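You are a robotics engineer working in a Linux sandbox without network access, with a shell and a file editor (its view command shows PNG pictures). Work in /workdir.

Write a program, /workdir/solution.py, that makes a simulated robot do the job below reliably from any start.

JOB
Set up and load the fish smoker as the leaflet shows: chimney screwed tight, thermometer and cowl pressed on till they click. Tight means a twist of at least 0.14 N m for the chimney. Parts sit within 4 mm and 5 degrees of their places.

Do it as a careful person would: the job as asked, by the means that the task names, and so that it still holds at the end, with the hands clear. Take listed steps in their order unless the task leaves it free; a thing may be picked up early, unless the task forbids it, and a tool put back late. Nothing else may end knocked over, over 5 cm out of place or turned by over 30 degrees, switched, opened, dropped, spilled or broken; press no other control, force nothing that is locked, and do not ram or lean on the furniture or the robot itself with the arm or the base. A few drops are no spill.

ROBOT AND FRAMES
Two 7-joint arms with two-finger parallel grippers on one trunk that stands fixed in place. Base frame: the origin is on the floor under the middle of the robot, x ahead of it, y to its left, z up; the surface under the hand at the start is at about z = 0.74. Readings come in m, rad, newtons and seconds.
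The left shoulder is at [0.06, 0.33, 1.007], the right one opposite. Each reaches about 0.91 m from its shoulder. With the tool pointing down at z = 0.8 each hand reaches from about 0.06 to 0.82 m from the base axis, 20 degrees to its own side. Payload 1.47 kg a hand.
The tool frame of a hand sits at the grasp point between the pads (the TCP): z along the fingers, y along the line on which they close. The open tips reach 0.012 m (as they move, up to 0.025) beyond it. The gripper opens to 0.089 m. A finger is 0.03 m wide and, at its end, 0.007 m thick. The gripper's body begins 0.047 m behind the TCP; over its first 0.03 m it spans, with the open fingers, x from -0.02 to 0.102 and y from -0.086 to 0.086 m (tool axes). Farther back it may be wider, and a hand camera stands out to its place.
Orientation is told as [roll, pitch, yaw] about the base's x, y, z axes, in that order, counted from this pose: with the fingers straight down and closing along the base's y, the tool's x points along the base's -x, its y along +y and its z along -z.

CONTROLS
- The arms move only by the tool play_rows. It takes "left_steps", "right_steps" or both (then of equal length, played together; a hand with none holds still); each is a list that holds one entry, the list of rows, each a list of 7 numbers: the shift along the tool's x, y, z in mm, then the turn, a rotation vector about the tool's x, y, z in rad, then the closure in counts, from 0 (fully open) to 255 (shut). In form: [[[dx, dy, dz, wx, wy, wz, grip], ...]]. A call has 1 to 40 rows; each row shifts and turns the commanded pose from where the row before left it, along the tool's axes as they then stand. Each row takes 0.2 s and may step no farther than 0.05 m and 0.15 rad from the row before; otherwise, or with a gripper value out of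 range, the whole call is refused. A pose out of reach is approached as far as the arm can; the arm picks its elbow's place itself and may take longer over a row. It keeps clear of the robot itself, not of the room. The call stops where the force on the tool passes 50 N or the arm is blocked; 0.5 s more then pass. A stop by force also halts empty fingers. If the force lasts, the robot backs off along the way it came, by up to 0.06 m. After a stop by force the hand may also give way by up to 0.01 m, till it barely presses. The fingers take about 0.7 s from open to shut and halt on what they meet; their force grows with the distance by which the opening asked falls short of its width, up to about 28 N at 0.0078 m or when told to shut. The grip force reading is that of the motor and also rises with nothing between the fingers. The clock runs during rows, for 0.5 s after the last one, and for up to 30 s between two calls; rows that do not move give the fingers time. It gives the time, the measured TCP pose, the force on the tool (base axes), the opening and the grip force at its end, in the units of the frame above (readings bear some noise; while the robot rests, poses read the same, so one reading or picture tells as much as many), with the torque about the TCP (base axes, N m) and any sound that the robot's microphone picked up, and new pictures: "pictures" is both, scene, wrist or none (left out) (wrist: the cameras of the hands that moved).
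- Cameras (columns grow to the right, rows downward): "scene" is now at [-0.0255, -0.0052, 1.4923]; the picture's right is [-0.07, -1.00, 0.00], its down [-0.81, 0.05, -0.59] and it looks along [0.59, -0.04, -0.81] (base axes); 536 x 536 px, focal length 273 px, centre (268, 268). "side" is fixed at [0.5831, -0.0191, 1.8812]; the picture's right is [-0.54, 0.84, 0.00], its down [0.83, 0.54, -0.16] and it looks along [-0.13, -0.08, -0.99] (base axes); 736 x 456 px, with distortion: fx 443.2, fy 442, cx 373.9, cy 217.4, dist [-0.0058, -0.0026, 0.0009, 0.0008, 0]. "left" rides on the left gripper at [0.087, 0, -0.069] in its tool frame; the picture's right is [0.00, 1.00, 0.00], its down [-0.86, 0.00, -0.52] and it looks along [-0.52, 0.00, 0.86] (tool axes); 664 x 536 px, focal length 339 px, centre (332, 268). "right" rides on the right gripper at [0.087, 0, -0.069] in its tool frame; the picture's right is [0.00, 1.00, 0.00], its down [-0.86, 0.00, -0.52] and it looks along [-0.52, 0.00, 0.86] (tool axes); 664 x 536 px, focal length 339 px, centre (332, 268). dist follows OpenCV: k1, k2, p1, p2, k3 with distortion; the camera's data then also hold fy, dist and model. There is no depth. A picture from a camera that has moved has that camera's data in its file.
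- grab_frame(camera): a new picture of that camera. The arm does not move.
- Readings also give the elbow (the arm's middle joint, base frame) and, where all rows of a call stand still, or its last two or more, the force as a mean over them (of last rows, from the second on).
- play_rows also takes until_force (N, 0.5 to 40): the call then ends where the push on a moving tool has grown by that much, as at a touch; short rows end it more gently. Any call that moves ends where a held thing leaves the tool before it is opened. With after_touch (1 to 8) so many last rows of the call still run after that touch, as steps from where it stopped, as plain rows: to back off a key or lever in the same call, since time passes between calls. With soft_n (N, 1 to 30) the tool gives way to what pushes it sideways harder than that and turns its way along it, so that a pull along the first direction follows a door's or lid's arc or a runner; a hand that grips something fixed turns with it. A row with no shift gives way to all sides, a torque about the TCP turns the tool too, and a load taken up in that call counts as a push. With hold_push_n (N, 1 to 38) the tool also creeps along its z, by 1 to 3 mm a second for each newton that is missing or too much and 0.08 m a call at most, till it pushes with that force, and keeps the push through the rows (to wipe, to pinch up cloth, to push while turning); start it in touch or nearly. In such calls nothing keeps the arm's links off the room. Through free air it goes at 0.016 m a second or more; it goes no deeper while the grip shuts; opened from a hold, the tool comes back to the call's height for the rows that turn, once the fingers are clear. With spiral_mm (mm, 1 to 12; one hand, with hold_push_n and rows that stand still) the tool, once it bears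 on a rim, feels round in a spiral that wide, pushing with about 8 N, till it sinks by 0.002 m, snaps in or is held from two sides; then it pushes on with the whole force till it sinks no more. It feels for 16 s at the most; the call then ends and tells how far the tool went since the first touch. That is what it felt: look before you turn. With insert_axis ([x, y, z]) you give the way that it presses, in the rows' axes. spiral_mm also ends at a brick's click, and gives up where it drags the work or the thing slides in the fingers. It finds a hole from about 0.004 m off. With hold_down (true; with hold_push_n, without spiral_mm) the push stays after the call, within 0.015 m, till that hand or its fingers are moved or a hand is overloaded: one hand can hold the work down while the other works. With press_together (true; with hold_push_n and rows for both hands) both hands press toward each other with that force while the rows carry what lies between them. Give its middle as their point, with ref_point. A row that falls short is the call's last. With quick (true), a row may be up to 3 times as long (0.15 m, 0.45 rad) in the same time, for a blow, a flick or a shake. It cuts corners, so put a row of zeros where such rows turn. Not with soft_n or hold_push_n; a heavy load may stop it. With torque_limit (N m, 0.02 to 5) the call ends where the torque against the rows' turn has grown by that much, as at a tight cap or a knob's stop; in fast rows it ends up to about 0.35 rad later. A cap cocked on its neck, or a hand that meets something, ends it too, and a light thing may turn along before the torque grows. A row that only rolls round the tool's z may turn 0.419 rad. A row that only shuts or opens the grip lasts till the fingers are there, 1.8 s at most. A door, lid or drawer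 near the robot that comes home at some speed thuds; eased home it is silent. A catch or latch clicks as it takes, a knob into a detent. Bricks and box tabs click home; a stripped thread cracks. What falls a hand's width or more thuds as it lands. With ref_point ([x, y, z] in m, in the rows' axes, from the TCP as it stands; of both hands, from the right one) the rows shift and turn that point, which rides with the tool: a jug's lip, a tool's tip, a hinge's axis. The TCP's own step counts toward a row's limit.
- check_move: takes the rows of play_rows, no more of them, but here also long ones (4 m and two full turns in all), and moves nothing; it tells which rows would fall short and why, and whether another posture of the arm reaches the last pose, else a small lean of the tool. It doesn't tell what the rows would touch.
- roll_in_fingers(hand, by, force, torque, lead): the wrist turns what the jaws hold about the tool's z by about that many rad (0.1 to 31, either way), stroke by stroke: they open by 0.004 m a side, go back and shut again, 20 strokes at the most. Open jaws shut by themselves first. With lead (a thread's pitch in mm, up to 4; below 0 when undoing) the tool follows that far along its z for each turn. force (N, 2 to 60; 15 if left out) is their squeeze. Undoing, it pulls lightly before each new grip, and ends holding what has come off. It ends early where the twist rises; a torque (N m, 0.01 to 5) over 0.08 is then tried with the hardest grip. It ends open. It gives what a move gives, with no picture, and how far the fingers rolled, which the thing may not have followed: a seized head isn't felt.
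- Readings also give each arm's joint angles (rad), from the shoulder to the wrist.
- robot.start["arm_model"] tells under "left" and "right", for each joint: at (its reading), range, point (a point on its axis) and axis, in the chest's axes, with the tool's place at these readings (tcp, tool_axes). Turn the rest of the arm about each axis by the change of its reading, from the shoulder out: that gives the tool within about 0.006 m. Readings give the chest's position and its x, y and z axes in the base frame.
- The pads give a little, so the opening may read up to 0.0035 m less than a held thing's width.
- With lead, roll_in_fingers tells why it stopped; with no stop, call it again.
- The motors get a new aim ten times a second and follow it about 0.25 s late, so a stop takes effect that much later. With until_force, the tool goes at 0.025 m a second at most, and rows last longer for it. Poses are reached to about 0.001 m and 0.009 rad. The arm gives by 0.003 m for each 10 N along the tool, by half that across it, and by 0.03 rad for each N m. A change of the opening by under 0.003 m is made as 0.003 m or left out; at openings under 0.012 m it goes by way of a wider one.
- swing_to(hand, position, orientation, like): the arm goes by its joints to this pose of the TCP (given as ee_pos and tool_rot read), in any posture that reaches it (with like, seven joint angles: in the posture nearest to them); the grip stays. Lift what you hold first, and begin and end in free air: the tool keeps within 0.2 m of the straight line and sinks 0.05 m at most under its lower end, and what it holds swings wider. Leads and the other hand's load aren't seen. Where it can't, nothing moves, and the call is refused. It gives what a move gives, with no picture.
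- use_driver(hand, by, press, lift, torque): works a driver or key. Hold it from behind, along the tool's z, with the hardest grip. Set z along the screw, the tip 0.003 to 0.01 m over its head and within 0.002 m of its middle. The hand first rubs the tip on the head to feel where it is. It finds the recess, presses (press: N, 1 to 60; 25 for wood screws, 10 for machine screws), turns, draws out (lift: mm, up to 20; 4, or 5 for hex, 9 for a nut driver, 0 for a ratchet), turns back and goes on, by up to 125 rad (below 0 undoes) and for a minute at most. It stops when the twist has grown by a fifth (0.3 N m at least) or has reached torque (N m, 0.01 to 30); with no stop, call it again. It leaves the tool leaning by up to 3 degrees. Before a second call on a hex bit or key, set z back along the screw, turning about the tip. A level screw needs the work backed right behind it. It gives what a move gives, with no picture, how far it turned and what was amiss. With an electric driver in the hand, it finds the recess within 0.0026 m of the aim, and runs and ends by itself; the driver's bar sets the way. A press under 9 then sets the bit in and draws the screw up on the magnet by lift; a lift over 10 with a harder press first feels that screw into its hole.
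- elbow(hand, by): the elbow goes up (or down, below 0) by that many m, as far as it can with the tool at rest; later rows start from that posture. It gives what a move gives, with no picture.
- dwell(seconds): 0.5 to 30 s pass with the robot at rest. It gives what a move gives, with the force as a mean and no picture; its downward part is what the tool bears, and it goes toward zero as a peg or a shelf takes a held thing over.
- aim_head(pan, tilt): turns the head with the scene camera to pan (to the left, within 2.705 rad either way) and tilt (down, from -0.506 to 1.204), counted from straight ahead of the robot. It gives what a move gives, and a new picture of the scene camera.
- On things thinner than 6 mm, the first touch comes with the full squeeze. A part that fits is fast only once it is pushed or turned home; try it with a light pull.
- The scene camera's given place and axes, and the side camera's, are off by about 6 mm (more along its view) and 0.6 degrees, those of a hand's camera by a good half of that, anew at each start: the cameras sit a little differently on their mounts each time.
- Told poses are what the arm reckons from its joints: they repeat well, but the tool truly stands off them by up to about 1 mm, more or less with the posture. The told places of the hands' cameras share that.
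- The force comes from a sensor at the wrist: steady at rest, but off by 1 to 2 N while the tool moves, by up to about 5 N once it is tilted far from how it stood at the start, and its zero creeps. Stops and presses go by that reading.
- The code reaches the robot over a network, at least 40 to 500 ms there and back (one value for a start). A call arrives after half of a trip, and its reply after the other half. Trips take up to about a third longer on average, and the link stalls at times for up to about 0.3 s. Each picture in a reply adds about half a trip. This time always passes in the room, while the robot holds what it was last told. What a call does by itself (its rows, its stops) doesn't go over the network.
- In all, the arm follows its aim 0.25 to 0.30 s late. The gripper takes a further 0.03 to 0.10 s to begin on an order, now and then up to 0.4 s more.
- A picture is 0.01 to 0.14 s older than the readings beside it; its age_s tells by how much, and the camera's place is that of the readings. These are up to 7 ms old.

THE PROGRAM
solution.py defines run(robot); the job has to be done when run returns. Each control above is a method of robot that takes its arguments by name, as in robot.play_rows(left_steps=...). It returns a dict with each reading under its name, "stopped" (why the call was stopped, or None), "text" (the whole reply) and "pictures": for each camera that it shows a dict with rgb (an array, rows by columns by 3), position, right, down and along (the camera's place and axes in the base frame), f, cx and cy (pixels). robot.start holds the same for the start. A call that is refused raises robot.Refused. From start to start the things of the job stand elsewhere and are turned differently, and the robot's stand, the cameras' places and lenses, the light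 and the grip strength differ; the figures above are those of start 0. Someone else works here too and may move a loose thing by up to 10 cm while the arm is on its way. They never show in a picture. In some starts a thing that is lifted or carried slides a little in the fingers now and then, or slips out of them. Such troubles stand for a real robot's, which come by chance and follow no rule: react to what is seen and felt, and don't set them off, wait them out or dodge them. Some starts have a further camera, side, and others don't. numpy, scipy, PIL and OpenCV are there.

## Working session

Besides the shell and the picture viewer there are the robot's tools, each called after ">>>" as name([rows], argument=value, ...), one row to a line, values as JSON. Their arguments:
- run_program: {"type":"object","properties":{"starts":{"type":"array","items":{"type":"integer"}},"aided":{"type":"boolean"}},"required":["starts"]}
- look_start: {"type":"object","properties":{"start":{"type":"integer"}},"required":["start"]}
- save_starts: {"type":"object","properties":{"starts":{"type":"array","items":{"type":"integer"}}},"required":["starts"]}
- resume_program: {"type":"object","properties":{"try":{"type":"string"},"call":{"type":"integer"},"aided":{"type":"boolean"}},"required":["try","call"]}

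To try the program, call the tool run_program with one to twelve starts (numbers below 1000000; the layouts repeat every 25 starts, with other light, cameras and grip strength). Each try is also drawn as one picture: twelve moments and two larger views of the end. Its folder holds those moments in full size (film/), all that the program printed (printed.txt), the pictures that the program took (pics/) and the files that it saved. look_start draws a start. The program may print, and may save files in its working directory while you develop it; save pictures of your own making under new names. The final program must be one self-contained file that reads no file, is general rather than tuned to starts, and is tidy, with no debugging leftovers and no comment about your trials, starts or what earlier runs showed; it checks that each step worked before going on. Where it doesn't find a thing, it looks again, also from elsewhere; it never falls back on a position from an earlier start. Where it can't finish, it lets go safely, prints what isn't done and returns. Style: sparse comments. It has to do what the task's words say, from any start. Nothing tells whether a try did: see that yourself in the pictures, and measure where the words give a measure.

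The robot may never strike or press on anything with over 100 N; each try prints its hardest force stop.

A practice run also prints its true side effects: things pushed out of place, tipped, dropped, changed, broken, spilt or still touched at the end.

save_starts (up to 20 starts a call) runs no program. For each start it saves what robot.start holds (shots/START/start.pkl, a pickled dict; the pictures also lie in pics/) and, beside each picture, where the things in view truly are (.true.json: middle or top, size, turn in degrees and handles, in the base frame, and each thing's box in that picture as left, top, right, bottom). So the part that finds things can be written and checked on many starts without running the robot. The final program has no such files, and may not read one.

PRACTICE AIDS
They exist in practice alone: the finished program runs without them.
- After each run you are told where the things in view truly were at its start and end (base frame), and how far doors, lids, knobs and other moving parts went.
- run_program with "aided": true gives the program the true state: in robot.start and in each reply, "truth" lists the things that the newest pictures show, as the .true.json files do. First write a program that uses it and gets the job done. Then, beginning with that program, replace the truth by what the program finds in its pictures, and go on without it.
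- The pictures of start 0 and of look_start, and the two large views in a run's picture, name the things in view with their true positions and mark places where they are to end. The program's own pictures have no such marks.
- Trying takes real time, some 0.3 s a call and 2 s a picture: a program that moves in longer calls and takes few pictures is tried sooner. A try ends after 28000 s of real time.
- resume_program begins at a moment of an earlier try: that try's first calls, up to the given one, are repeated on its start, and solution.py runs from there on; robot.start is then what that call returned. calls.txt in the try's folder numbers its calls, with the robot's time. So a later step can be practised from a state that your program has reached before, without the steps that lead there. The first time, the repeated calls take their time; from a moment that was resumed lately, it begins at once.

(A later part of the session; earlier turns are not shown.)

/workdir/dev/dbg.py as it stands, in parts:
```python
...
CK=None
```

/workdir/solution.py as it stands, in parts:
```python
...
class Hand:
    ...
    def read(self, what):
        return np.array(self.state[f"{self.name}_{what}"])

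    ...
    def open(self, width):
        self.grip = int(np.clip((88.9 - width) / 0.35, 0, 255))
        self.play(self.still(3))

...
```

```bash
cd /workdir && cat src/60_plan.py src/65_find.py src/70_job.py
```

```text
# ---------------------------------------------------------------- planning

HOVER, CLEAR, GAP, RELEASE = 65.0, 42.0, 5.0, 3.0


def backed(poses, by):
    return poses @ pose(-Z * by)


def sweep(a, b, long_way, bend):
    """Poses from a to b, turning about the vertical the short or the long way, on a path bent aside."""
    whole = Rotation.from_matrix(b[:3, :3] @ a[:3, :3].T)
    spin = wrap(2 * np.arctan2(*whole.as_quat()[2:]))
    tilt = (Rotation.from_rotvec(-spin * Z) * whole).as_rotvec()
    spin -= long_way * np.copysign(2 * np.pi, spin)
    way = b[:3, 3] - a[:3, 3]
    n = 2 + int(max((norm(way) + 2 * norm(bend)) / 35, np.hypot(spin, norm(tilt)) / 0.135))
    return np.array([pose(a[:3, 3] + s * way + np.sin(np.pi * s) * bend, s * spin * Z) @ pose(turn=s * tilt)
                     @ pose(turn=a[:3, :3]) for s in np.linspace(0, 1, n)])


def route(chain, start, goal, balls, things):
    """The lowest clear way: straight up, across, straight down."""
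    inward = unit((chain.shoulder - (start[:3, 3] + goal[:3, 3]) / 2) * [1, 1, 0])
    for bend, long_way in itertools.product((0, 70, 150), (False, True)):
        for level in np.arange(min(start[2, 3], goal[2, 3]), 1200, 15):
            a, b = [shifted(T, Z * max(0, level - T[2, 3])) for T in (start, goal)]
            path = sweep(a, b, long_way, bend * inward)
            if clearance(path, balls, things).min() > 10:
                if np.isfinite(chain.solve(path[1:])[1]).all():
                    return [*path, goal]
                break
    return None


def rate(chain, poses, widths, things, back, margin=0.0):
    """The cost of working at each pose, infinite where it is out of reach, or blocked on the way back or up."""
    room = np.full(len(poses), np.inf)
    ways = [(by, 0) for by in (0, 15, 30) if by < back] + list(itertools.product({0, back}, (0, 12, 25, 45, 70, 100, 140)))
    for width, (by, up) in itertools.product(set(widths), ways):
        mine = (np.array(widths) == width) & (room > margin)
        if mine.any():
            room[mine] = np.minimum(room[mine], clearance(shifted(backed(poses[mine], by), up * Z), gripper_balls(width), things))
    cost, free = np.full(len(poses), np.inf), room > margin
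    if free.any():
        reach = chain.solve(np.vstack([poses[free], backed(poses[free], back)]))[1].reshape(2, -1).mean(0)
        cost[free] = 5 / (room[free] + 1.5) + reach
    return cost


# ---------------------------------------------------------------- finding

FOUND = 0.33


def likeness(views, shape, T, score):
    return score + (0.3 * (tint(views, shape.colour, apply(T, shape.marks)) - 0.5) if shape.colour else 0)


def best_fit(views, shape, T, spreads, others, pivot=np.eye(4)):
    """Fits within each spread in turn; a wider one counts only where it fits clearly better."""
    fits = [fit(views, shape, T, spread, others, pivot) for spread in spreads]
    return max(fits, key=lambda found: found[1] + 0.06 * (found is fits[0]))


def find_upright(atlas, part, level, twins):
    """The best pose of a part that stands on the level, away from its twins, and how well it fits."""
    guesses = atlas.guess_upright(part.shape, level, 4 + len(twins)) + ([] if part.local is None else [part.pose])
    guesses = [T for T in guesses if all(norm(T[:2, 3] - twin[:2, 3]) > 35 for twin in twins)]
    if len(part.turns) == 1:
        guesses += [T @ flat(0, 0, 0, np.pi) for T in guesses]
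    fits = [fit(atlas.views, part.shape, T, part.spread) for T in guesses]
    return max([(T, likeness(atlas.views, part.shape, T, score)) for T, score in fits], key=second, default=(None, 0))


def find_round(views, part, centre, things):
    """The best pose of a turned part that lies near the centre and rests on something, and how well it fits."""
    def judged(T, spread):
        T, score = fit(views, part.shape, T, spread, things)
        room = clearance(T, part.balls(np.eye(4)), things)[0]
        return T, likeness(views, part.shape, T, score) - 0.02 * max(0, abs(room) - 4)

    fits = [judged(T, (4, 4, 4, 12, 12, 0)) for T in guess_round(views, part.shape, centre, (24, 24, 21), 6)]
    return max([judged(T, (2, 2, 2, 5, 5, 0)) for T, _ in sorted(fits, key=second)[-3:]], key=second)


# ---------------------------------------------------------------- the scene and the plans

class Scene:
    def __init__(self, robot):
        self.state = {"sounds": set(), **robot.start}
        self.hands = [Hand(robot, self.state, name) for name in ("left", "right")]
        self.box = Part("fire box", BOX)
        self.stand, self.board = Part("rod stand", STAND, turns=1), Part("board", BOARD, turns=1)
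        self.pans = [Part("wood chip pan", PAN, PAN_GRIPS, floor=4, rise=60) for _ in range(2)]
        self.plate = Part("drip plate", PLATE, PLATE_GRIPS, floor=10, rise=35, spread=(8, 8, 8, 8, 8, 5))
        self.chamber = Part("smoke chamber", CHAMBER, CHAMBER_GRIPS, floor=4, rise=45)
        rod = dict(rise=125, proud=5, slants=(45, -45, 90, -90), spread=(7, 7, 1.5, 0.3, 2, 3))
        self.sprats = [Part("sprat rod", SPRATS, ROD_GRIPS, **rod) for _ in range(4)]
        self.salmon = [Part("salmon rod", SALMON, ROD_GRIPS, **rod) for _ in range(2)]
        self.lid = Part("smoker lid", LID, LID_GRIPS, turns=1, floor=4, rise=50)
        fitting = dict(turns=12, spread=(5, 5, 4, 8, 8, 0))
        self.chimney = Part("chimney", CHIMNEY, CHIMNEY_GRIPS, CHIMNEY_HOLDS, rise=45, near=20, proud=8, **fitting)
        self.thermometer = Part("thermometer", THERMOMETER, THERMOMETER_GRIPS, THERMOMETER_HOLDS, rise=60, near=38, proud=24, **fitting)
        self.cowl = Part("chimney cowl", COWL, COWL_GRIPS, COWL_HOLDS, rise=40, near=18, proud=9, **fitting)
        self.parts = [self.box, self.stand, self.board, *self.pans, self.plate, self.chamber, *self.sprats,
                      *self.salmon, self.lid, self.chimney, self.thermometer, self.cowl]
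        self.fences = []

    def other(self, hand):
        return self.hands[hand is self.hands[0]]

    def things(self, *but):
        return [(p.shape, p.pose) for p in self.parts if p.local is not None and p not in but]

    def obstacles(self, *but):
        return self.things(*but) + self.fences

    def locate(self, atlas, part):
        """Searches the overview for a part that stands upright; tells whether it was found."""
        twins = [p.pose for p in self.parts if p.shape is part.shape and p is not part and p.local is not None]
        T, score = find_upright(atlas, part, part.seat[2, 3] if part.done else TABLE + part.floor, twins)
        self.log("locate", part, atlas.views, T, score)
        if score < FOUND:
            return False
        if part.local is not None:
            if (part.done or len(part.turns) == 2) and T[:3, 0] @ part.pose[:3, 0] < 0:
                T = T @ flat(0, 0, 0, np.pi)
            if norm(T[:3, 3] - part.pose[:3, 3]) < 5 and angle(T[:3, 0], part.pose[:3, 0]) < rad(2):
                return True
        if part.done:
            part, T = self.box, T @ inv(part.pose) @ self.box.pose
        part.set(T, None)
        return True

    def patches(self, atlas, part):
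        """Places round the board at which the colour of a fitting shows, the likeliest first."""
        places = np.dstack([atlas.places, np.full(atlas.places.shape[:2], TABLE)])
        x, y = np.moveaxis(atlas.places - self.board.pose[:2, 3], 2, 0)
        allowed = (x > -130) & (x < 300) & (np.abs(y) < 330) & (BOX.distance(apply(inv(self.box.pose), places)) > 5)
        centres = atlas.blobs(part.shape.colour, TABLE + 25, allowed, 5)
        rated = [(find_round(atlas.views, part, centre, self.things(part))[1], centre) for centre in centres]
        return [centre for score, centre in sorted(rated, key=first, reverse=True)[:3] if score > 0.15]

    def hang_rods(self, views):
        """The rods hang on the stand's hooks; those with the orange fish carry the salmon."""
        hooks = [self.stand.pose @ flat(x, 0, 98) for x in HOOKS]
        hooks.sort(key=lambda T: tint(views, orange, apply(T, grid((-5, 5), (-40, -28, 28, 40), (0, -20)))))
        for rod, T in zip(self.sprats + self.salmon, hooks):
            rod.set(T, self.stand)

    def fence_off(self):
        """The leaflet leans behind the fire box, and a wall stands to the right of the table."""
        x, y = self.box.pose[:2, 3]
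        self.fences = [(Shape([oblong(100, 330, 290)], [block(100, 330, -50, 290, (100, 0))]), pose((x + 125, y, TABLE), 0.42 * Y)),
                       (Shape([oblong(900, 100, 900)], [block(900, 100, 0, 900)]), pose((x, y - 650, TABLE)))]

    def way(self, hand, start, goal, opening, load=None, held=None):
        other = self.other(hand)
        balls = np.vstack([gripper_balls(opening), load.balls(held)]) if load else gripper_balls(opening)
        return route(hand.chain, start, goal, balls, self.obstacles(load) + [(Balls(gripper_balls(89)), other.post)])

    def picks(self, hand, part, grips):
        """The grips that this hand can take, cheapest first."""
        poses = np.array([part.pose @ g.pose for g in grips])
        cost = np.array([g.cost for g in grips]) + np.where(poses[:, 2, 2] < -0.45, 0, np.inf)
        free = np.flatnonzero(np.isfinite(cost))
        if len(free):
            widths = [grips[i].width + 2 * GAP for i in free]
            cost[free] += rate(hand.chain, poses[free], widths, self.obstacles(part), HOVER)
        return [(cost[i], grips[i]) for i in np.argsort(cost) if np.isfinite(cost[i])]

    def slants(self, part):
        """The ways by which the part slides into its seat freely."""
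        skin, things = part.balls(np.eye(4)), self.things(part)
        return [0] + [x for x in part.slants if clearance(
            [part.above(part.near + s * (part.rise - part.near), s * x) for s in np.linspace(0, 1, 12)], skin, things).min() > 0.5]

    def puts(self, hand, part, grips):
        """The ways to seat the part with these grips: cost, grip, turn in the seat, and slant."""
        ways = list(itertools.product(grips, part.turns))
        poses = np.array([part.seat @ turn @ grip.pose for grip, turn in ways])
        cost = rate(hand.chain, poses, [grip.width + 2 * RELEASE for grip, _ in ways], self.obstacles(part), CLEAR)
        slants = self.slants(part)
        ways = [(c + 0.7 * bool(x), grip, turn, x) for c, (grip, turn) in zip(cost, ways) if np.isfinite(c) for x in slants]
        reach = hand.chain.solve([part.above(part.rise, x) @ turn @ grip.pose for _, grip, turn, x in ways])[1] if ways else []
        return sorted([(way[0] + c / 2, *way[1:]) for way, c in zip(ways, reach) if np.isfinite(c)], key=first)

    def plan(self, part):
        """The cheapest way to take the part to its seat: cost, hand and grip."""
        options = []
        for hand in self.hands:
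            picks = {grip: cost for cost, grip in self.picks(hand, part, part.grips)[:24]}
            if picks:
                options += [(cost + picks[grip], hand, grip, part.above(part.rise, x) @ turn @ grip.pose)
                            for cost, grip, turn, x in self.puts(hand, part, picks)]
        for cost, hand, grip, goal in sorted(options, key=first)[:12]:
            if self.way(hand, part.pose @ grip.pose, goal, grip.width, part, inv(grip.pose)):
                return cost, hand, grip
        return np.inf, None, None

    def meeting(self, giver, part, held):
        """Where the other hand can take a turned part along its axis: the giver's pose and the taker's grip."""
        taker, things = self.other(giver), self.obstacles(part)
        grips = [g for g in part.grips if g.pose[2, 2] < -0.999]
        n, wide = len(grips), grips[0].width + 2 * GAP
        aloft, jaws = pose(2000 * Z), Balls(gripper_balls(part.holds[0].width + 2 * RELEASE))
        room = np.min([clearance([aloft @ backed(g.pose, b) for g in grips], gripper_balls(wide), [(jaws, aloft @ backed(held, a))])
                       for a, b in ((0, 0), (0, 25), (20, 0), (40, 0))], 0)
        pair = np.where(room > 1, 6 / (np.maximum(room, 0) + 2), np.inf)[(np.arange(n) - np.arange(n)[:, None]) % n]
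        spins = np.array([flat(0, 0, 0, 2 * np.pi * i / n) for i in range(n)])
        axes = [axis for axis in directions(70) if axis[2] > -0.05 and axis[1] * taker.side > 0.2]
        best = np.inf, None, None
        for spot in self.board.pose[:3, 3] * Y + [(400, 0, 900), (380, 0, 980), (440, 0, 1050)]:
            for T in [along(spot, axis) for axis in axes]:
                gives = rate(giver.chain, T @ spins @ held, [89] * n, things, CLEAR)
                if np.isfinite(gives).any():
                    takes = rate(taker.chain, T @ spins @ grips[0].pose, [wide] * n, things, HOVER)
                    cost = gives[:, None] + takes + pair
                    i, j = np.unravel_index(cost.argmin(), cost.shape)
                    best = min(best, (cost[i, j], T @ spins[i] @ held, grips[(j - i) % n]), key=first)
            if best[0] < 4:
                break
        return best

    def plan_handover(self, part):
        """The cheapest grip by which one hand can pass a turned part to the other: cost, hand and grip."""
        options = [(cost + seat[0], hand, grip) for hand in self.hands
                   for seat in self.puts(self.other(hand), part, part.grips[:1])[:1]
                   for cost, grip in self.picks(hand, part, part.holds)[:4]]
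        for cost, hand, grip in sorted(options, key=first):
            more, goal, _ = self.meeting(hand, part, grip.pose)
            if more < np.inf and self.way(hand, part.pose @ grip.pose, goal, grip.width, part, inv(grip.pose)):
                return cost + more + 3, hand, grip
        return np.inf, None, None

    def choose(self, part):
        direct = self.plan(part)
        return min(direct, self.plan_handover(part), key=first) if part.holds and direct[0] > 6 else direct

    def stopover(self, part):
        """A free place on the stand's tray by way of which the part can get to its seat."""
        stood, best = (part.pose, part.on), (np.inf, None)
        height = 4 - part.shape.bounds[0][2]
        for x, y, yaw in grid((90, 30, -30), (-115, -190), np.arange(4) * np.pi / 4):
            spot = self.stand.pose @ flat(x, y, height, yaw)
            if clearance(shifted(spot, 5 * Z), part.balls(np.eye(4)), self.things(part))[0] > 4.5:
                with part.bound_for(spot):
                    cost = self.plan(part)[0]
                if cost < best[0]:
                    part.set(spot, None)
                    best = min(best, (cost + self.plan(part)[0], spot), key=first)
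                    part.set(*stood)
        return best[1]

    def pressing(self, part):
        """A hand, and the pose at which its shut fingertips rest on the middle of the fitting."""
        top, options = apply(part.seat, Z * part.shape.bounds[1][2]), []
        for hand, lean in itertools.product(self.hands, (0, 15)):
            edge = 12 if lean and part is self.thermometer else 0
            poses = np.array([tool(top, yaw, rad(lean)) @ pose((edge, 0, -tip_reach(0))) for yaw in rad(AROUND)])
            cost = rate(hand.chain, poses, [0] * len(poses), self.obstacles(part), CLEAR) + lean / 4
            options += [(c + 0.3 * norm(rotvec(inv(T) @ hand.pose)) + norm(T - hand.pose) / 500, hand, T) for c, T in zip(cost, poses)]
        cost, hand, T = min(options, key=first)
        if cost == np.inf:
            raise Trouble(f"no hand can press on the {part.name}")
        return hand, T

    def viewpoints(self, point):
        """A hand, and poses from which it sees the point close up from three sides."""
        options = []
        for hand, back in itertools.product(self.hands, (80, 120)):
            yaws, leans = rad(grid(range(0, 360, 20), (0, 20))).T
            poses = backed(np.array([tool(point, *turn) for turn in zip(yaws, leans)]), back)
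            cost = rate(hand.chain, poses, [89] * len(poses), self.obstacles(), 0, 10) + leans + back / 40
            total, chosen = 0, []
            for _ in range(3):
                i = cost.argmin()
                total, chosen = total + min(cost[i], 20), chosen + [i] * int(cost[i] < np.inf)
                cost = cost + 4 * np.maximum(1.9 - np.abs(wrap(yaws - yaws[i])), 0)
            options.append((total, hand, poses[chosen]))
        return min(options, key=first)[1:]

    def share(self, parts, base, places):
        """Gives each part one of the places, and sorts them so that none stands in the way of a later one."""
        if len(parts) == 1:
            parts[0].base, parts[0].place = base, places[0]
            return parts
        costs = np.zeros((len(parts), len(places)))
        for (i, part), (j, place) in itertools.product(enumerate(parts), enumerate(places)):
            part.base, part.place = base, place
            costs[i, j] = min(self.plan(part)[0], 100)
        for i, j in zip(*linear_sum_assignment(costs ** 2)):
            parts[i].place = places[j]
        stood = {part: (part.pose, part.on) for part in parts}

        def cost_as_last(last):
            for part in parts:
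                part.set(*stood[part] if part is last else (part.seat, base))
            return self.plan(last)[0]

        order = sorted(parts, key=cost_as_last, reverse=True)
        for part in parts:
            part.set(*stood[part])
        return order
```

```bash
cd /workdir && cat src/80_work.py src/90_run.py
```

```text
# ---------------------------------------------------------------- picking and placing

SEATED = (4, 4, 1, 0.3, 0.3, 2)


class Worker(Scene):
    def travel(self, hand, goal):
        path = self.way(hand, hand.pose, goal, hand.opening, hand.load, hand.load and hand.load.local)
        if path is None:
            raise Trouble(f"the {hand.name} hand has no clear way")
        hand.move(*path)

    def park(self, hand):
        hand.post = hand.rest
        if norm(hand.pose - hand.rest) > 5:
            try:
                self.travel(hand, hand.rest)
            except Trouble:
                inward = unit((hand.chain.shoulder - hand.pose[:3, 3]) * [1, 1, 0])
                up = shifted(hand.pose, Z * max(0, 1100 - hand.pose[2, 3]))
                hand.play(hand.rows([shifted(hand.pose, 40 * Z), shifted(up, 60 * inward)]))
        if norm(hand.pose - hand.rest) > 5 or hand.twisted():
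            hand.swing(hand.rest)

    def use(self, hand):
        self.park(self.other(hand))
        if hand.twisted():
            self.park(hand)

    def overview(self, shift):
        views = []
        for hand, (outer, inner) in zip(self.hands, ((280, 20), (-450, -170))):
            self.park(self.other(hand))
            self.park(hand)
            hand.open(89)
            shots = []
            for x, y, z, lean in ((500, outer, 1150, 30), (500, inner, 1150, 30), (430, inner, 1050, 25)):
                self.travel(hand, tool(np.add((x, y, z), shift), 0, rad(lean)))
                shots.append(hand.picture())
            if hand.mount is None:
                hand.mount = find_mount([hand.robot.start["pictures"][hand.name], *map(first, shots)])
            views += [hand.view(*shot) for shot in shots]
        return views

    def survey(self):
        """Finds the smoker and all that is still loose; looks again from elsewhere for what does not show."""
        top = [part for part in (self.box, self.plate, self.chamber, self.lid) if part.done][-1:] or [self.box]
        wanted = top + [part for part in self.parts[1:] if not part.done and part not in self.sprats + self.salmon
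                        and (self.lid.done or not part.round)]
        for shift in ((0, 0, 0), (-50, 50, 20), (40, 30, -25)):
            atlas = Atlas(self.overview(shift))
            wanted = [part for part in wanted if not (self.seek if part.round else self.locate)(atlas, part)]
            if self.stand not in wanted and self.salmon[0].local is None:
                self.hang_rods(atlas.views)
            if not wanted:
                return
        raise Trouble(f"the {wanted[0].name} is nowhere to be seen")

    def seek(self, atlas, part):
        """Goes up close to patches of a fitting's colour till it is sure how the fitting lies."""
        known = [] if part.local is None else [part.pose[:3, 3]]
        best, part.local = (None, FOUND), None
        for centre in known + self.patches(atlas, part):
            hand, poses = self.viewpoints(centre)
            self.use(hand)
            views = self.tour(hand, poses)
            found = find_round(views, part, centre, self.things())
            self.log("study", part, views, *found)
            best = max(best, found, key=second)
            if best[1] > 0.6:
                break
        part.set(best[0], None)
        return part.local is not None

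    def refit(self, part, views, *spreads):
        T, score = best_fit(views, part.shape, part.pose, spreads, self.things(part, *[h.load for h in self.hands]))
        self.log("fit", part, views, T, score)
        if score < FOUND:
            raise Trouble(f"the {part.name} is not where it was")
        part.set(T, part.on)

    def refit_held(self, hand, view):
        """Measures the load, which may have slid down or turned between the pads."""
        part = hand.load
        pads = frame(apply(hand.pose, Z * (tip_reach(hand.opening) - 8)), Z, hand.pose[:3, 1])
        if part.round:
            pads, spreads = hand.pose, [(2, 0.2, 2, 2, 4, 2), (5, 0.2, 7, 4, 12, 4)]
        else:
            roll = 4 if part is self.chamber else 0.3
            spreads = [(0.1, 0.05, 7, roll, 0.5, 0.3), (5, 0.15, 8, roll, 8, 0.4)]
        T, score = best_fit([view], part.shape, part.pose, spreads, self.things(part), inv(part.pose) @ pads)
        self.log("held", part, [view], T, score)
        if score < FOUND:
            raise Trouble(f"the {part.name} does not sit in the fingers as it should")
        part.set(T, hand)

    def inspect(self, hand, part, stop, *spreads):
        """Measures the part from the stop and from a pose beside it, whichever is nearer first."""
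        asides = np.array([shifted(stop @ pose(v), 15 * Z) for v in (40 * Y, -40 * Y, -40 * X, 40 * X)])
        cost = rate(hand.chain, asides, [hand.opening] * 4, self.obstacles(), 0, 6)
        stops = [asides[cost.argmin()]] * int(cost.min() < np.inf) + [stop]
        self.refit(part, self.tour(hand, stops[::-1] if norm(hand.pose - stop) < 5 else stops), *spreads)

    def tour(self, hand, stops):
        views = []
        for T in stops:
            if norm(hand.pose - T) > 1:
                self.travel(hand, T)
            views.append(hand.look())
        return views

    def grasp(self, hand, part, grip):
        goal = part.pose @ grip.pose
        hand.move(backed(goal, 40))
        if hand.feel(goal, 6, 4) > 2.5:
            hand.move(backed(goal, HOVER))
            raise Trouble(f"the fingers met something at the {part.name}")
        hand.shut()
        self.log("grip", part, hand)
        if not max(grip.width - 4.5, 1.5) < hand.opening < grip.width + 2.5:
            hand.open(grip.width + 2 * GAP)
            hand.move(backed(goal, HOVER))
            raise Trouble(f"the fingers missed the {part.name}")
        hand.load, hand.origin, hand.width = part, (part.pose, part.on), hand.opening
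        part.set(hand.pose @ inv(grip.pose), hand)

    def let_go(self, hand, on):
        part = hand.load
        if part.on is hand:
            part.set(part.pose, on)
        hand.open(hand.width + 2 * RELEASE + 2)
        hand.load = None
        hand.move(backed(hand.pose, CLEAR))

    def pick(self, part):
        """Takes the part up; gives the hand that can seat it, or None if there is none."""
        measured = None
        for _ in range(4):
            _, hand, grip = self.choose(part)
            if hand is None:
                return None
            self.use(hand)
            hand.open(grip.width + 2 * GAP)
            hover = backed(part.pose @ grip.pose, HOVER)
            if measured is hand:
                self.travel(hand, hover)
                self.grasp(hand, part, grip)
                return self.hand_over(hand) if grip in part.holds else hand
            if part is self.lid and part.base:
                # The lid will hide the chamber from the hand that carries it.
                self.chamber.level()
                self.inspect(hand, self.chamber, backed(part.seat @ grip.pose, HOVER), SEATED)
            self.inspect(hand, part, hover, part.spread)
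            measured = hand
        raise Trouble(f"no hand suits the {part.name}")

    def hand_over(self, giver):
        part, taker = giver.load, self.other(giver)
        _, goal, grip = self.meeting(giver, part, inv(part.local))
        if goal is None:
            raise Trouble(f"the hands cannot meet with the {part.name}")
        self.travel(giver, goal)
        giver.post = goal
        self.refit_held(giver, giver.look())
        taker.open(grip.width + 2 * GAP)
        self.travel(taker, backed(part.pose @ grip.pose, HOVER))
        taker.move(backed(part.pose @ grip.pose, 35))
        view = taker.look()
        T, score = fit([view], part.shape, part.pose, (3, 3, 2, 2, 2, 0), [(Balls(gripper_balls(giver.opening)), giver.pose)])
        self.log("fit", part, [view], T, score)
        if score > FOUND:
            part.set(T, giver)
        self.grasp(taker, part, grip)
        taker.origin, taker.post = (pose(giver.origin[0][:3, 3] + 10 * Z), None), taker.pose
        self.let_go(giver, None)
        self.park(giver)
        taker.post = taker.rest
        return taker

    def measure(self, hand, views):
        """Measures the load and the part that takes it."""
        part = hand.load
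        views.append(hand.look())
        self.refit_held(hand, views[-1])
        if part.base and part is not self.lid:
            part.base.level()
            self.refit(part.base, views, SEATED)

    def carry(self, hand):
        """Carries the load to the entry of its seat; gives its turn in the seat and the slant of the way in."""
        part = hand.load
        for _, _, turn, slant in self.puts(hand, part, [Held(hand)]):
            goal = part.above(part.rise, slant) @ turn @ inv(part.local)
            path = self.way(hand, hand.pose, goal, hand.opening, part, part.local)
            if path:
                hand.move(*path)
                return turn, slant
        raise Trouble(f"the {part.name} has no way to its place")

    def lower(self, hand):
        """Takes the load to its seat and down till it rests; tries to either side where it catches on an edge."""
        part, views = hand.load, []
        turn, slant = self.carry(hand)
        self.measure(hand, views)
        hand.move(*[T @ turn @ inv(part.local) for T in (part.above(part.rise, slant), part.above(part.near))], step=20)
        for x, y in ((0, 0), (0, 0), (0, 2), (0, -2), (2, 0), (-2, 0)):
            self.measure(hand, views)
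            aim, views = part.seat @ pose((x, y, 0)) @ turn @ inv(part.local), []
            hand.move(shifted(aim, (part.near - 2) * Z))
            hand.feel(shifted(aim, -6 * Z), 10 if part.round else 6, 1.2)
            self.log("down", part, hand, aim)
            if not hand.holds():
                raise Trouble(f"the {part.name} left the fingers")
            if hand.pose[2, 3] - aim[2, 3] < part.proud:
                return
            hand.move(shifted(aim, (part.near + 3) * Z))
        raise Trouble(f"the {part.name} does not go down into its place")

    def set_down(self, hand, T, on):
        part = hand.load
        with part.bound_for(T):
            turn, _ = self.carry(hand)
            hand.move(part.above(part.near + 5) @ turn @ inv(part.local), step=20)
            hand.feel(part.above(-20) @ turn @ inv(part.local), 6, 1.5)
        self.let_go(hand, on)

    def empty(self, hand):
        """Stands the load where it came from, or failing that on whatever is below it."""
        hand.play(hand.still(4))
        if hand.holds():
            try:
                return self.set_down(hand, *hand.origin)
            except Trouble:
                if hand.load and hand.holds():
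                    hand.feel(shifted(hand.pose, -350 * Z), 6, 4)
        if hand.load:
            self.let_go(hand, None)


# ---------------------------------------------------------------- the job

TWIST = 0.21


class Job(Worker):
    def screw(self, hand):
        """Runs the chimney down its thread, then turns on in small steps till the wrist bears the twist."""
        part = hand.load
        part.set(part.pose, part.base)
        for _ in range(3):
            if hand.call("roll_in_fingers", hand=hand.name, by=30, force=20, torque=TWIST, lead=2):
                break
            self.log("roll", part, self.state["fingers rolled"], hand.pose[:3, 3])
        self.log("roll", part, self.state["fingers rolled"], hand.pose[:3, 3], self.state["stopped"])
        part.set(part.seat, part.base)
        idle = hand.read("wrist_torque")[2]
        hand.shut()
        for _ in range(45):
            hand.play([[0, 0, 0, 0, 0, 0.015, hand.grip]] + hand.still(2))
            self.log("twist", part, round(hand.read("wrist_torque")[2] - idle, 2))
            if hand.read("wrist_torque")[2] - idle > TWIST - 0.02:
                return
        raise Trouble("the chimney does not come tight")

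    def press(self, part):
        """Presses on the fitting with the shut fingertips till it clicks; gives the hand that did it."""
        hand, goal = self.pressing(part)
        self.use(hand)
        hand.shut()
        self.travel(hand, shifted(goal, 28 * Z))
        for force in (30, 38):
            hand.feel(shifted(goal, -40 * Z), force, 1.5, soft_n=3)
            self.log("down", part, hand, goal)
            if self.state["sounds"] & {"snap", "click"}:
                break
        hand.move(shifted(goal, CLEAR * Z))
        if not self.state["sounds"] & {"snap", "click"}:
            raise Trouble(f"the {part.name} does not click")
        part.set(part.seat, part.base)
        return hand

    def check(self, hand, part):
        if part.round:
            hand.open(60)
        self.inspect(hand, part, hand.pose, (2, 2, 1, 1, 1, 2), (5, 5, 10, 6, 6, 4))
        off, turned = part.misfit()
        self.log("misfit", part, part.misfit(), self.state['sounds'])
        if off > 4.5 or turned > 5:
            raise Trouble(f"the {part.name} sits {off:.1f} mm and {turned:.1f} degrees off")

    def fetch(self, part):
        """Takes the part up, by way of a stopover where no single grip gets it to its seat."""
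        hand = self.pick(part)
        spot = None if hand else self.stopover(part)
        if spot is not None:
            with part.bound_for(spot):
                hand = self.pick(part)
            if hand:
                self.set_down(hand, spot, None)
                hand = self.pick(part)
        if hand is None:
            raise Trouble(f"no grip takes the {part.name} to its place")
        return hand

    def seat(self, part):
        hand = self.fetch(part)
        self.state["sounds"] = set()
        self.lower(hand)
        if part is self.chimney:
            self.screw(hand)
        self.let_go(hand, part.base)
        if part in (self.thermometer, self.cowl):
            hand = self.press(part)
        self.check(hand, part)
        part.done = True

    def free_hands(self):
        for hand in self.hands:
            if hand.load:
                with contextlib.suppress(Trouble):
                    self.empty(hand)

    def deliver(self, part):
        for attempt in range(5):
            try:
                if attempt:
                    self.survey()
                return self.seat(part)
            except Trouble as trouble:
                print(f"Trying again: {trouble}.")
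                self.free_hands()
        raise Trouble(f"the {part.name} does not get into its place")

    def fit_in(self, parts, base, places):
        for part in self.share(parts, base, places):
            self.deliver(part)

    def assemble(self):
        self.survey()
        self.fence_off()
        self.fit_in(self.pans, self.box, [flat(x, 0, 9.5) for x in (31, -31)])
        self.fit_in([self.plate], self.box, [flat(0, 0, 38)])
        self.fit_in([self.chamber], self.box, [flat(0, 0, 45)])
        self.fit_in(self.sprats, self.chamber, [flat(SLOTS[i], 0, 103) for i in (0, 2, 3, 5)])
        self.fit_in(self.salmon, self.chamber, [flat(SLOTS[i], 0, 103) for i in (1, 4)])
        collar_left = self.chamber.pose[:2, 0] @ (0.3, 1) > 0
        self.fit_in([self.lid], self.chamber, [flat(0, 0, 130, np.pi * collar_left)])
        self.survey()
        self.fit_in([self.chimney], self.lid, [flat(*COLLAR, 35)])
        self.fit_in([self.thermometer], self.lid, [flat(*PORT, 13)])
        self.fit_in([self.cowl], self.chimney, [flat(0, 0, 30.5)])

    def run(self):
        try:
            self.assemble()
        except Trouble as trouble:
            print(f"Giving up: {trouble}.")
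            self.free_hands()
        for hand in self.hands[::-1]:
            with contextlib.suppress(Trouble):
                self.park(hand)
        left = [part.name for part in self.parts[3:] if not part.done]
        print("Not done: " + ", ".join(left) if left else "The smoker is set up and loaded.")


def run(robot):
    Job(robot).run()
```

```bash
cd /workdir && cat dev/dbg.py dev/world.py dev/t2.py dev/d.py dev/mont.py
```

```text
# ---------------------------------------------------------------- dev
import pickle,time,base64,traceback
np.set_printoptions(precision=1,suppress=True,linewidth=200)
def _delta(A,B):
    D=inv(A)@B;return np.r_[D[:3,3],np.degrees(rotvec(D))]
_N=[0]
def _draw(tag,views,items):
    ims=[]
    for v in views:
        im=v.rgb.copy()
        for k,p in enumerate(items(v)):
            for q in p: cv2.circle(im,tuple(np.round(q*8).astype(int)),6,[(255,0,0),(0,255,0)][k%2],-1,cv2.LINE_AA,3)
        ims.append(im)
    cv2.imwrite(f'f{_N[0]:03d}_{tag}.jpg',np.hstack(ims)[:,:,::-1],[1,88])
def _log(self,kind,part,*a):
    n=part.name.split()[-1] if 'rod' not in part.name else part.name.split()[0];t=f"{self.state['time']:.0f}/{self.hands[0].robot.n}"
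    if kind in('fit','held','study'):
        views,T,score=a;_N[0]+=1
        print(t,_N[0],kind,n,_delta(part.pose,T) if kind!='study' else (T[:3,3],T[:3,2].round(2).tolist()),round(score,2),flush=True)
        _draw(kind+'_'+n,views if kind=='study' else views[-1:],lambda v:[v.trace(part.shape,T,self.things(part))[1]])
        with open('fits.pkl','ab') as f: pickle.dump((_N[0],kind,part.name,T if kind=='study' else part.pose,T,score,[(cv2.imencode('.png',v.rgb)[1],v.T,v.f,v.centre,np.packbits(v.free),[([p.name for p in self.parts if p.shape is a][0],b) for a,b in v.loads]) for v in views],[(p.name,p.pose) for p in self.parts if p.local is not None and p is not part]),f)
    elif kind=='locate':
        T=a[1];print(t,'locate',n,None if T is None else (T[:3,3],round(np.degrees(yaw_of(T)))),round(a[2],2))
    elif kind=='grip':
        h=a[0];print(t,'grip',n,h.name,round(h.opening,1),h.read('grasp_force'),'lean',round(np.degrees(angle(h.pose[:3,2],-Z))),h.read('force'),h.read('joint angles'))
    elif kind=='down':
        h,g=a;print(t,'down',n,h.pose[:3,3]-g[:3,3],h.read('force'),(self.state['stopped'] or '')[:40])
    else: print(t,kind,n,*[np.array(x) if isinstance(x,tuple) else x for x in a])
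Scene.log=_log
class Counted:
    def __init__(s,r,n=0): s.r,s.n,s.start,s.Refused=r,n,r.start,r.Refused
    def __getattr__(s,k):
        def f(**a):
            s.n+=1;out=getattr(s.r,k)(**a)
            if k!='grab_frame': open('texts.txt','a').write(f"--- {s.n} {k} { {x:y for x,y in a.items() if 'steps' not in x} }\n{out['text']}\n")
            return out
        return f
def _ckpt(J,tag):
    ix=lambda o:None if o is None else (J.parts+J.hands).index(o)
    d=dict(n=J.hands[0].robot.n,state={k:v for k,v in J.state.items() if k not in('pictures','truth')},hands=[(h.mount,h.grip,ix(h.load),h.origin and (h.origin[0],ix(h.origin[1])),h.width) for h in J.hands],
      parts=[(ix(p.on),p.local,ix(p.base),p.place,p.done) for p in J.parts],fences=[(s.blocks,T) for s,T in J.fences])
    pickle.dump(d,open(f"ck_{d['n']:03d}_{tag}.pkl",'wb'))
def _restore(cls,robot,blob):
    d=pickle.loads(base64.b64decode(blob));R=Counted(robot,d['n']);R.start={**d['state'],**robot.start};J=cls(R);A=J.parts+J.hands;ob=lambda i:None if i is None else A[i]
    for h,(m,g,l,o,*w) in zip(J.hands,d['hands']): h.mount,h.grip,h.load,h.origin,h.width=m,g,ob(l),o and (o[0],ob(o[1])),(w or [27.6])[0]
    for p,(o,l,b,pl,dn) in zip(J.parts,d['parts']): p.on,p.local,p.base,p.place,p.done=ob(o),l,ob(b),pl,dn
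    J.fences=[(Shape([line((0,0,0),(1,0,0))],b),T) for b,T in d['fences']]
    return J
_deliver,_survey,_share,_fence,_pick=Job.deliver,Job.survey,Job.share,Job.fence_off,Job.pick
_SKIP=[False]
def _d(J,p,*a):
    if p.done: return
    _SKIP[0]=False;_deliver(J,p,*a);_ckpt(J,p.name.replace(' ','_'))
def _s(J,*a):
    if _SKIP[0] and not (J.lid.done and J.cowl.local is None): return
    _survey(J,*a);_ckpt(J,'survey')
def _p(J,p,*a):
    for h in J.hands:
        if h.load is p: return h
    h=_pick(J,p,*a)
    return h
Job.deliver,Job.survey,Job.pick=_d,_s,_p
Job.share=lambda J,P,b,pl: P if len(P)>1 and P[0].base else _share(J,P,b,pl)
Job.fence_off=lambda J: J.fences or _fence(J)
def _job(robot):
    _SKIP[0]=bool(CK)
    return _restore(Job,robot,CK) if CK else Job(Counted(robot))
def run(robot): _job(robot).run()
CK=None
from d import *
def from_truth(t):
    """name -> list of poses in my object frames"""
    out={}
    for n,l in t.items():
        for u in l:
            c=np.array(u['centre'])*1000;y=rad(u['yaw']);z=u['foot_top_z'][0]*1000
            if n in('thermometer','chimney','chimney cowl'):
                a=rad(u['tilt']);T=pose(c,Z*y)@pose(turn=Y*a)
            elif 'rod' in n and n!='rod stand': T=flat(c[0],c[1],838,y)
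            elif n=='drip plate': T=flat(c[0],c[1],c[2]-13,y)
            else: T=flat(c[0],c[1],z,y)
            out.setdefault(n,[]).append(T)
    return out
class Fake:
    def __init__(s,start): s.start=start
def fences(box):
    x,y=box[:2,3]
    return [(Shape([line((0,0,0),(1,0,0))],[[[0,-330,-50],[200,330,290]]]),pose((x+125,y,740),Y*np.arctan(0.45))),
            (Shape([line((0,0,0),(1,0,0))],[[[-900,-200,0],[900,0,900]]]),pose((x,y-550,740)))]
def job_of(s):
    st=pickle.load(open(f'/workdir/shots/{s}/start.pkl','rb'));J=Scene(Fake(st));P=from_truth(truth(s))
    for p in J.parts:
        if P.get(p.name): p.set(P[p.name].pop(0),None)
    R=J.sprats+J.salmon;c=np.mean([r.pose[:3,3] for r in R],0)
    J.stand.set(flat(c[0],c[1],740,yaw_of(R[0].pose)),None)
    J.fences=fences(J.box.pose)
    for h in J.hands:
        J.state[h.name+'_ee_pos']=h.rest[:3,3]/1000;J.state[h.name+'_tool_rot']=Rotation.from_matrix(h.rest[:3,:3]@DOWN).as_euler('xyz')
    return J
def lean_of(g): return int(round(np.degrees(np.arccos(np.clip(-g.pose[2,2],-1,1)))))*(1 if g.pose[2,0]>=-1e-6 else -1)
SH={'fire box':'BOX','wood chip pan':'PAN','drip plate':'PLATE','smoke chamber':'CHAMBER','sprat rod':'SPRATS','salmon rod':'SALMON','smoker lid':'LID','chimney':'CHIMNEY','thermometer':'THERMOMETER','chimney cowl':'COWL','rod stand':'STAND','board':'BOARD'}
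def fits(run,start='*'):
    out={}
    with open(glob.glob(f'/workdir/runs/{run:03d}_start{start}/fits.pkl')[0],'rb') as f:
        while True:
            try: n,kind,name,T0,T,score,vs,others=pickle.load(f)
            except EOFError: return out
            V=[]
            for png,VT,ff,c,free,*loads in vs:
                rgb=cv2.imdecode(png,1);V.append(View({'rgb':rgb,'f':ff,'cx':c[0]+.5,'cy':c[1]+.5},VT,np.unpackbits(free)[:rgb.shape[0]*rgb.shape[1]].reshape(rgb.shape[:2]),[(globals()[SH[a]],b) for a,b in (loads[0] if loads else [])]))
            out[n]=dict(kind=kind,name=name,shape=globals()[SH[name]],T0=T0,T=T,score=score,views=V,others=[(globals()[SH[a]],b) for a,b in others])
def jointdims(items,make,d,free,widths=(2,1.5,1.5,1,1,0.8,0.8),dim_stiff=0.05):
    """items: [views, T, spread, others]; shared dims, separate poses"""
    d=dict(d)
    for w in widths:
        S=make(**d);S2=[make(**{**d,f:d[f]+0.01}) for f in free];A=[];b=[];m=[];n6=6*len(items)
        for k,(views,T,spread,others) in enumerate(items):
            for v in views:
                pts,pix,n=v.trace(S,T,others)
                if not len(pts): continue
                eye=apply(inv(T),v.eye);E=S.outline(eye)[:,:3]
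                idx=np.array([np.argmin(((E-p)**2).sum(1)) for p in pts]);J=v.slopes(T,pts,n)
                R=np.zeros((len(pts),n6+len(free)));R[:,6*k:6*k+6]=J
                for j,s in enumerate(S2):
                    E2=s.outline(eye)[:,:3]
                    if len(E2)==len(E): R[:,n6+j]=(J[:,:3]*(E2[idx]-E[idx])/0.01).sum(1)
                o,me=peaks(v.contrast(pix,n,int(2*w+2)),w);A.append(R);b.append(o);m.append(me)
        A=np.vstack(A);b=np.concatenate(b);m=np.concatenate(m)
        st=np.r_[np.concatenate([0.1/(np.array(i[2],float)+1e-4)**2 for i in items]),np.full(len(free),dim_stiff)];x=np.zeros(A.shape[1])
        for _ in range(6):
            W=A.T*m/(1+((b-A@x)/(0.5*w))**2);x=np.linalg.solve(W@A+np.diag(st),W@b)
        for k,i in enumerate(items): i[1]=nudged(i[1],x[6*k:6*k+6])
        for f,e in zip(free,x[n6:]): d[f]+=e
    print('score',m.mean().round(3),'med',np.median(np.abs(b)).round(2),{f:round(float(d[f]),2) for f in free})
    return d
def seg(a,b,n): return line(a,b,norm(np.subtract(b,a))/(n+0.5))
def over(s):
    f=sorted(glob.glob(f'/workdir/runs/01[5-9]_start{s}/over.pkl'))
    if not f: return None
    c=f'/tmp/over{s}.pkl';o=pickle.load(open(f[-1],'rb'))
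    if not os.path.exists(c): pickle.dump({h:(find_mount([p for p,_ in o[h]]),1) for h in('left','right')},open(c,'wb'))
    M=pickle.load(open(c,'rb'));o['mounts']=M
    o['views']=[View(p,T@M[h][0],free_pixels(p,M[h][0],88.9)) for h in('left','right') for p,T in o[h][1:]]
    return o
from world import *
Scene.log=lambda *a:None
for s in map(int,sys.argv[1:]):
    t0=time.time();J=job_of(s);J.fence_off();out=f"{s:2d} ";f=f'/tmp/found{s}.pkl'
    if os.path.exists(f):
        for p,T in zip(J.parts,pickle.load(open(f,'rb'))):
            if p is J.board: p.set(T,None)
            if p.round and T is not None and norm(T[:3,3]-p.pose[:3,3])<10 and angle(p.pose[:3,2],Z)>0.2: p.set(pose(p.pose[:3,3],T[:3,:3]),None)
    if J.board.local is None: J.board.set(flat(J.box.pose[0,3]-160,J.box.pose[1,3],740,-np.pi/2),None)
    def go(P,b,pl):
        global out
        for p in J.share(P,b,pl):
            c,h,g=J.choose(p)
            tag=p.name.split()[-1][:2] if 'rod' not in p.name else p.name[:2]
            out+=f"|{tag} "+(f"{h.name[0]}{c:.0f}"+('H' if g in p.holds else '') if h else 'NONE'+('(relay)' if not p.round and J.stopover(p) is not None else ''))
            if p.round: out+=f" v{len(J.viewpoints(p.pose[:3,3])[1])}"
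            p.set(p.seat,b);p.done=True
            if p in(J.thermometer,J.cowl):
                try: h,T=J.pressing(p);out+=f" p{h.name[0]}{np.degrees(angle(T[:3,2],-Z)):.0f}"
                except Trouble: out+=' NOPRESS'
    J.survey=lambda:None;J.fit_in=go;Job.assemble(J)
    print(out,round(time.time()-t0),flush=True)
import sys,glob,json,pickle,os,time
for _f in sorted(glob.glob('/workdir/src/*.py')): exec(compile(open(_f).read(),_f,'exec'))
np.set_printoptions(precision=2,suppress=True,linewidth=200)
def told(c):
    return frame(np.array(c['position'])*1000,c['along'],c['down'])
def loadpic(f):
    c=json.load(open(f[:-4]+'.json'));c['rgb']=cv2.imread(f)[:,:,::-1].copy();return c
def save(f,ims,cols=2):
    h=max(i.shape[0] for i in ims);w=max(i.shape[1] for i in ims)
    W=np.zeros((h*((len(ims)+cols-1)//cols),w*cols,3),np.uint8)
    for k,i in enumerate(ims): W[k//cols*h:k//cols*h+i.shape[0],k%cols*w:k%cols*w+i.shape[1]]=i
    cv2.imwrite(f,W[:,:,::-1])
def overlay(v,items,sc=4,gamma=0.75,pad=15,maxw=620,dots=True,full=False,text=''):
    P=[v.trace(s,T)[1] for s,T in items];uv=np.vstack(P)
    if not len(uv) and not full: return np.zeros((5,5,3),np.uint8)
    lo=np.zeros(2,int) if full else np.maximum(uv.min(0)-pad,0).astype(int);hi=np.array(v.rgb.shape[1::-1]) if full else (uv.max(0)+pad).astype(int)
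    im=v.rgb[lo[1]:hi[1],lo[0]:hi[0]];sc=min(sc,maxw/max(im.shape[1],im.shape[0]*1.2))
    im=cv2.resize((255*(im/255.)**gamma).astype(np.uint8),None,fx=sc,fy=sc,interpolation=cv2.INTER_CUBIC if sc>1 else cv2.INTER_AREA)
    if dots:
      for k,p in enumerate(P):
        for q in ((p-lo+0.5)*sc-0.5): cv2.circle(im,tuple(np.round(q*8).astype(int)),8,[(255,0,0),(0,255,0),(255,0,255),(255,255,0)][k%4],-1,cv2.LINE_AA,3)
    if text: cv2.putText(im,text,(3,13),0,0.45,(255,255,0),1,cv2.LINE_AA)
    return im
def plane(v,O,ex,ey,res=0.25,gamma=0.8,grid=10,axes=(0,1)):
    a=np.arange(ex[0],ex[1],res);b=np.arange(ey[1],ey[0],-res)
    A,B=np.meshgrid(a,b);P=np.zeros(A.shape+(3,));P[...,axes[0]]=A;P[...,axes[1]]=B
    uv=v.project(apply(O,P)).astype(np.float32)
    im=cv2.remap(v.rgb,uv[...,0],uv[...,1],cv2.INTER_CUBIC);im=(255*(im/255.)**gamma).astype(np.uint8)
    if grid:
        o=im.copy()
        for g in range(int(np.ceil(ex[0]/grid))*grid,int(ex[1])+1,grid):
            x=int(round((g-ex[0])/res));cv2.line(o,(x,0),(x,o.shape[0]),(0,255,0),1)
            for i in (im,o): cv2.putText(i,str(g),(x+1,10),0,0.33,(255,0,0))
        for g in range(int(np.ceil(ey[0]/grid))*grid,int(ey[1])+1,grid):
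            y=int(round((ey[1]-g)/res));cv2.line(o,(0,y),(o.shape[1],y),(0,255,0),1)
            for i in (im,o): cv2.putText(i,str(g),(1,y-1),0,0.33,(255,0,0))
        im=cv2.addWeighted(im,0.75,o,0.25,0)
    return im
def show(T): return f'{T[:3,3].round(2)} {np.degrees(Rotation.from_matrix(T[:3,:3]).as_euler("xyz")).round(2)}'
def delta(A,B):
    D=inv(A)@B;return np.r_[D[:3,3],np.degrees(rotvec(D))]
FM=np.ones((536,664),np.uint8)
for sx in (1,-1):
    cv2.fillPoly(FM,[np.array([[332+sx*(x-332),y] for x,y in [(0,536),(0,470),(50,455),(140,320),(195,318),(225,400),(195,500),(332,500),(332,536)]],np.int32)],0)
def fitdims(views,make,d,free,T,spread,mounts=None,widths=(2.5,2,1.5,1,1,0.8),verbose=True):
    """joint pose, dims (and camera mount) fit"""
    d=dict(d);spread=np.array(spread,float);C=np.eye(4);T0=[v.T.copy() for v in views];d0=dict(d)
    for w in widths:
        S=make(**d);A=[];b=[];m=[]
        S2=[make(**{**d,f:d[f]+0.01}) for f in free]
        for v in views:
            pts,pix,n=v.trace(S,T)
            if not len(pts): continue
            eye=apply(inv(T),v.eye);E=S.outline(eye)[:,:3]
            idx=np.array([np.argmin(((E-p)**2).sum(1)) for p in pts])
            J=v.slopes(T,pts,n)
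            JD=[]
            for s in S2:
                E2=s.outline(eye)[:,:3]
                if len(E2)!=len(E): JD.append(np.zeros(len(pts)));continue
                JD.append((J[:,:3]*(E2[idx]-E[idx])/0.01).sum(1))
            JM=-v.slopes(v.T,apply(inv(v.T)@T,pts),n) if mounts else np.zeros((len(pts),6))
            o,me=peaks(v.contrast(pix,n,int(2*w+2)),w)
            A.append(np.column_stack([J,JM]+JD));b.append(o);m.append(me)
        A=np.vstack(A);b=np.concatenate(b);m=np.concatenate(m)
        st=np.r_[0.1/(spread+1e-4)**2,np.full(6,1e-3),np.full(len(free),0.05)];x=np.zeros(A.shape[1])
        for _ in range(6):
            W=A.T*m/(1+((b-A@x)/(0.5*w))**2);x=np.linalg.solve(W@A+np.diag(st),W@b)
        T=nudged(T,x[:6]);C=nudged(C,x[6:12])
        for v,t in zip(views,T0): v.T=t@C
        for f,e in zip(free,x[12:]): d[f]+=e
    if verbose:
        print(show(T),'score',m.mean().round(3),'med',np.median(np.abs(b)).round(2),{f:round(float(d[f]),2) for f in free})
        if mounts: print('mount change',delta(np.eye(4),C))
    return T,d,C
from scipy.optimize import least_squares
def collect(views,S,Ts,w=1.0):
    obs=[]
    for v,T in zip(views,Ts):
        pts,pix,n=v.trace(S,T);E=S.outline(apply(inv(T),v.eye))[:,:3]
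        idx=np.array([np.argmin(((E-p)**2).sum(1)) for p in pts])
        o,me=peaks(v.contrast(pix,n,4),w);obs.append((idx,pix+n*o[:,None],n,np.sqrt(me)))
    return obs
def truth(s):
    out={}
    for c in ('side','scene','left','right'):
        f=f'/workdir/shots/{s}/pics/000_{c}.true.json'
        if os.path.exists(f):
            for t in json.load(open(f))['things']:
                l=out.setdefault(t['name'],[])
                if not any(t['centre']==u['centre'] for u in l): l.append(t)
    return out
import sys,glob
from PIL import Image, ImageDraw
# usage: mont.py out cols scale rot files...
out,cols,sc,rot=sys.argv[1],int(sys.argv[2]),float(sys.argv[3]),int(sys.argv[4])
fs=sys.argv[5:]
ims=[Image.open(f).convert('RGB').rotate(rot) for f in fs]
w=int(max(i.width for i in ims)*sc);h=int(max(i.height for i in ims)*sc)
W=Image.new('RGB',(w*cols,h*((len(ims)+cols-1)//cols)))
for i,im in enumerate(ims):
    im=im.resize((int(im.width*sc),int(im.height*sc)),Image.LANCZOS)
    ImageDraw.Draw(im).text((3,3),fs[i].split('/')[-1],fill=(255,255,0))
    W.paste(im,((i%cols)*w,(i//cols)*h))
W.save(out)
```

```bash
cd /workdir && cat > mk.sh <<'E'
#!/bin/bash
# mk.sh [extra dev files] ; CK=path embeds a checkpoint ; without extras the log calls are stripped
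if [ $# -eq 0 ]; then cat /workdir/src/*.py | grep -v '^ *self\.log(' > /workdir/solution.py
else cat /workdir/src/*.py "$@" > /workdir/solution.py; fi
if [ -n "$CK" ]; then echo "CK='$(base64 -w0 $CK)'" >> /workdir/solution.py; fi
python -c "import ast;ast.parse(open('/workdir/solution.py').read())"
E
./mk.sh dev/dbg.py
```

```text
(no output)
```

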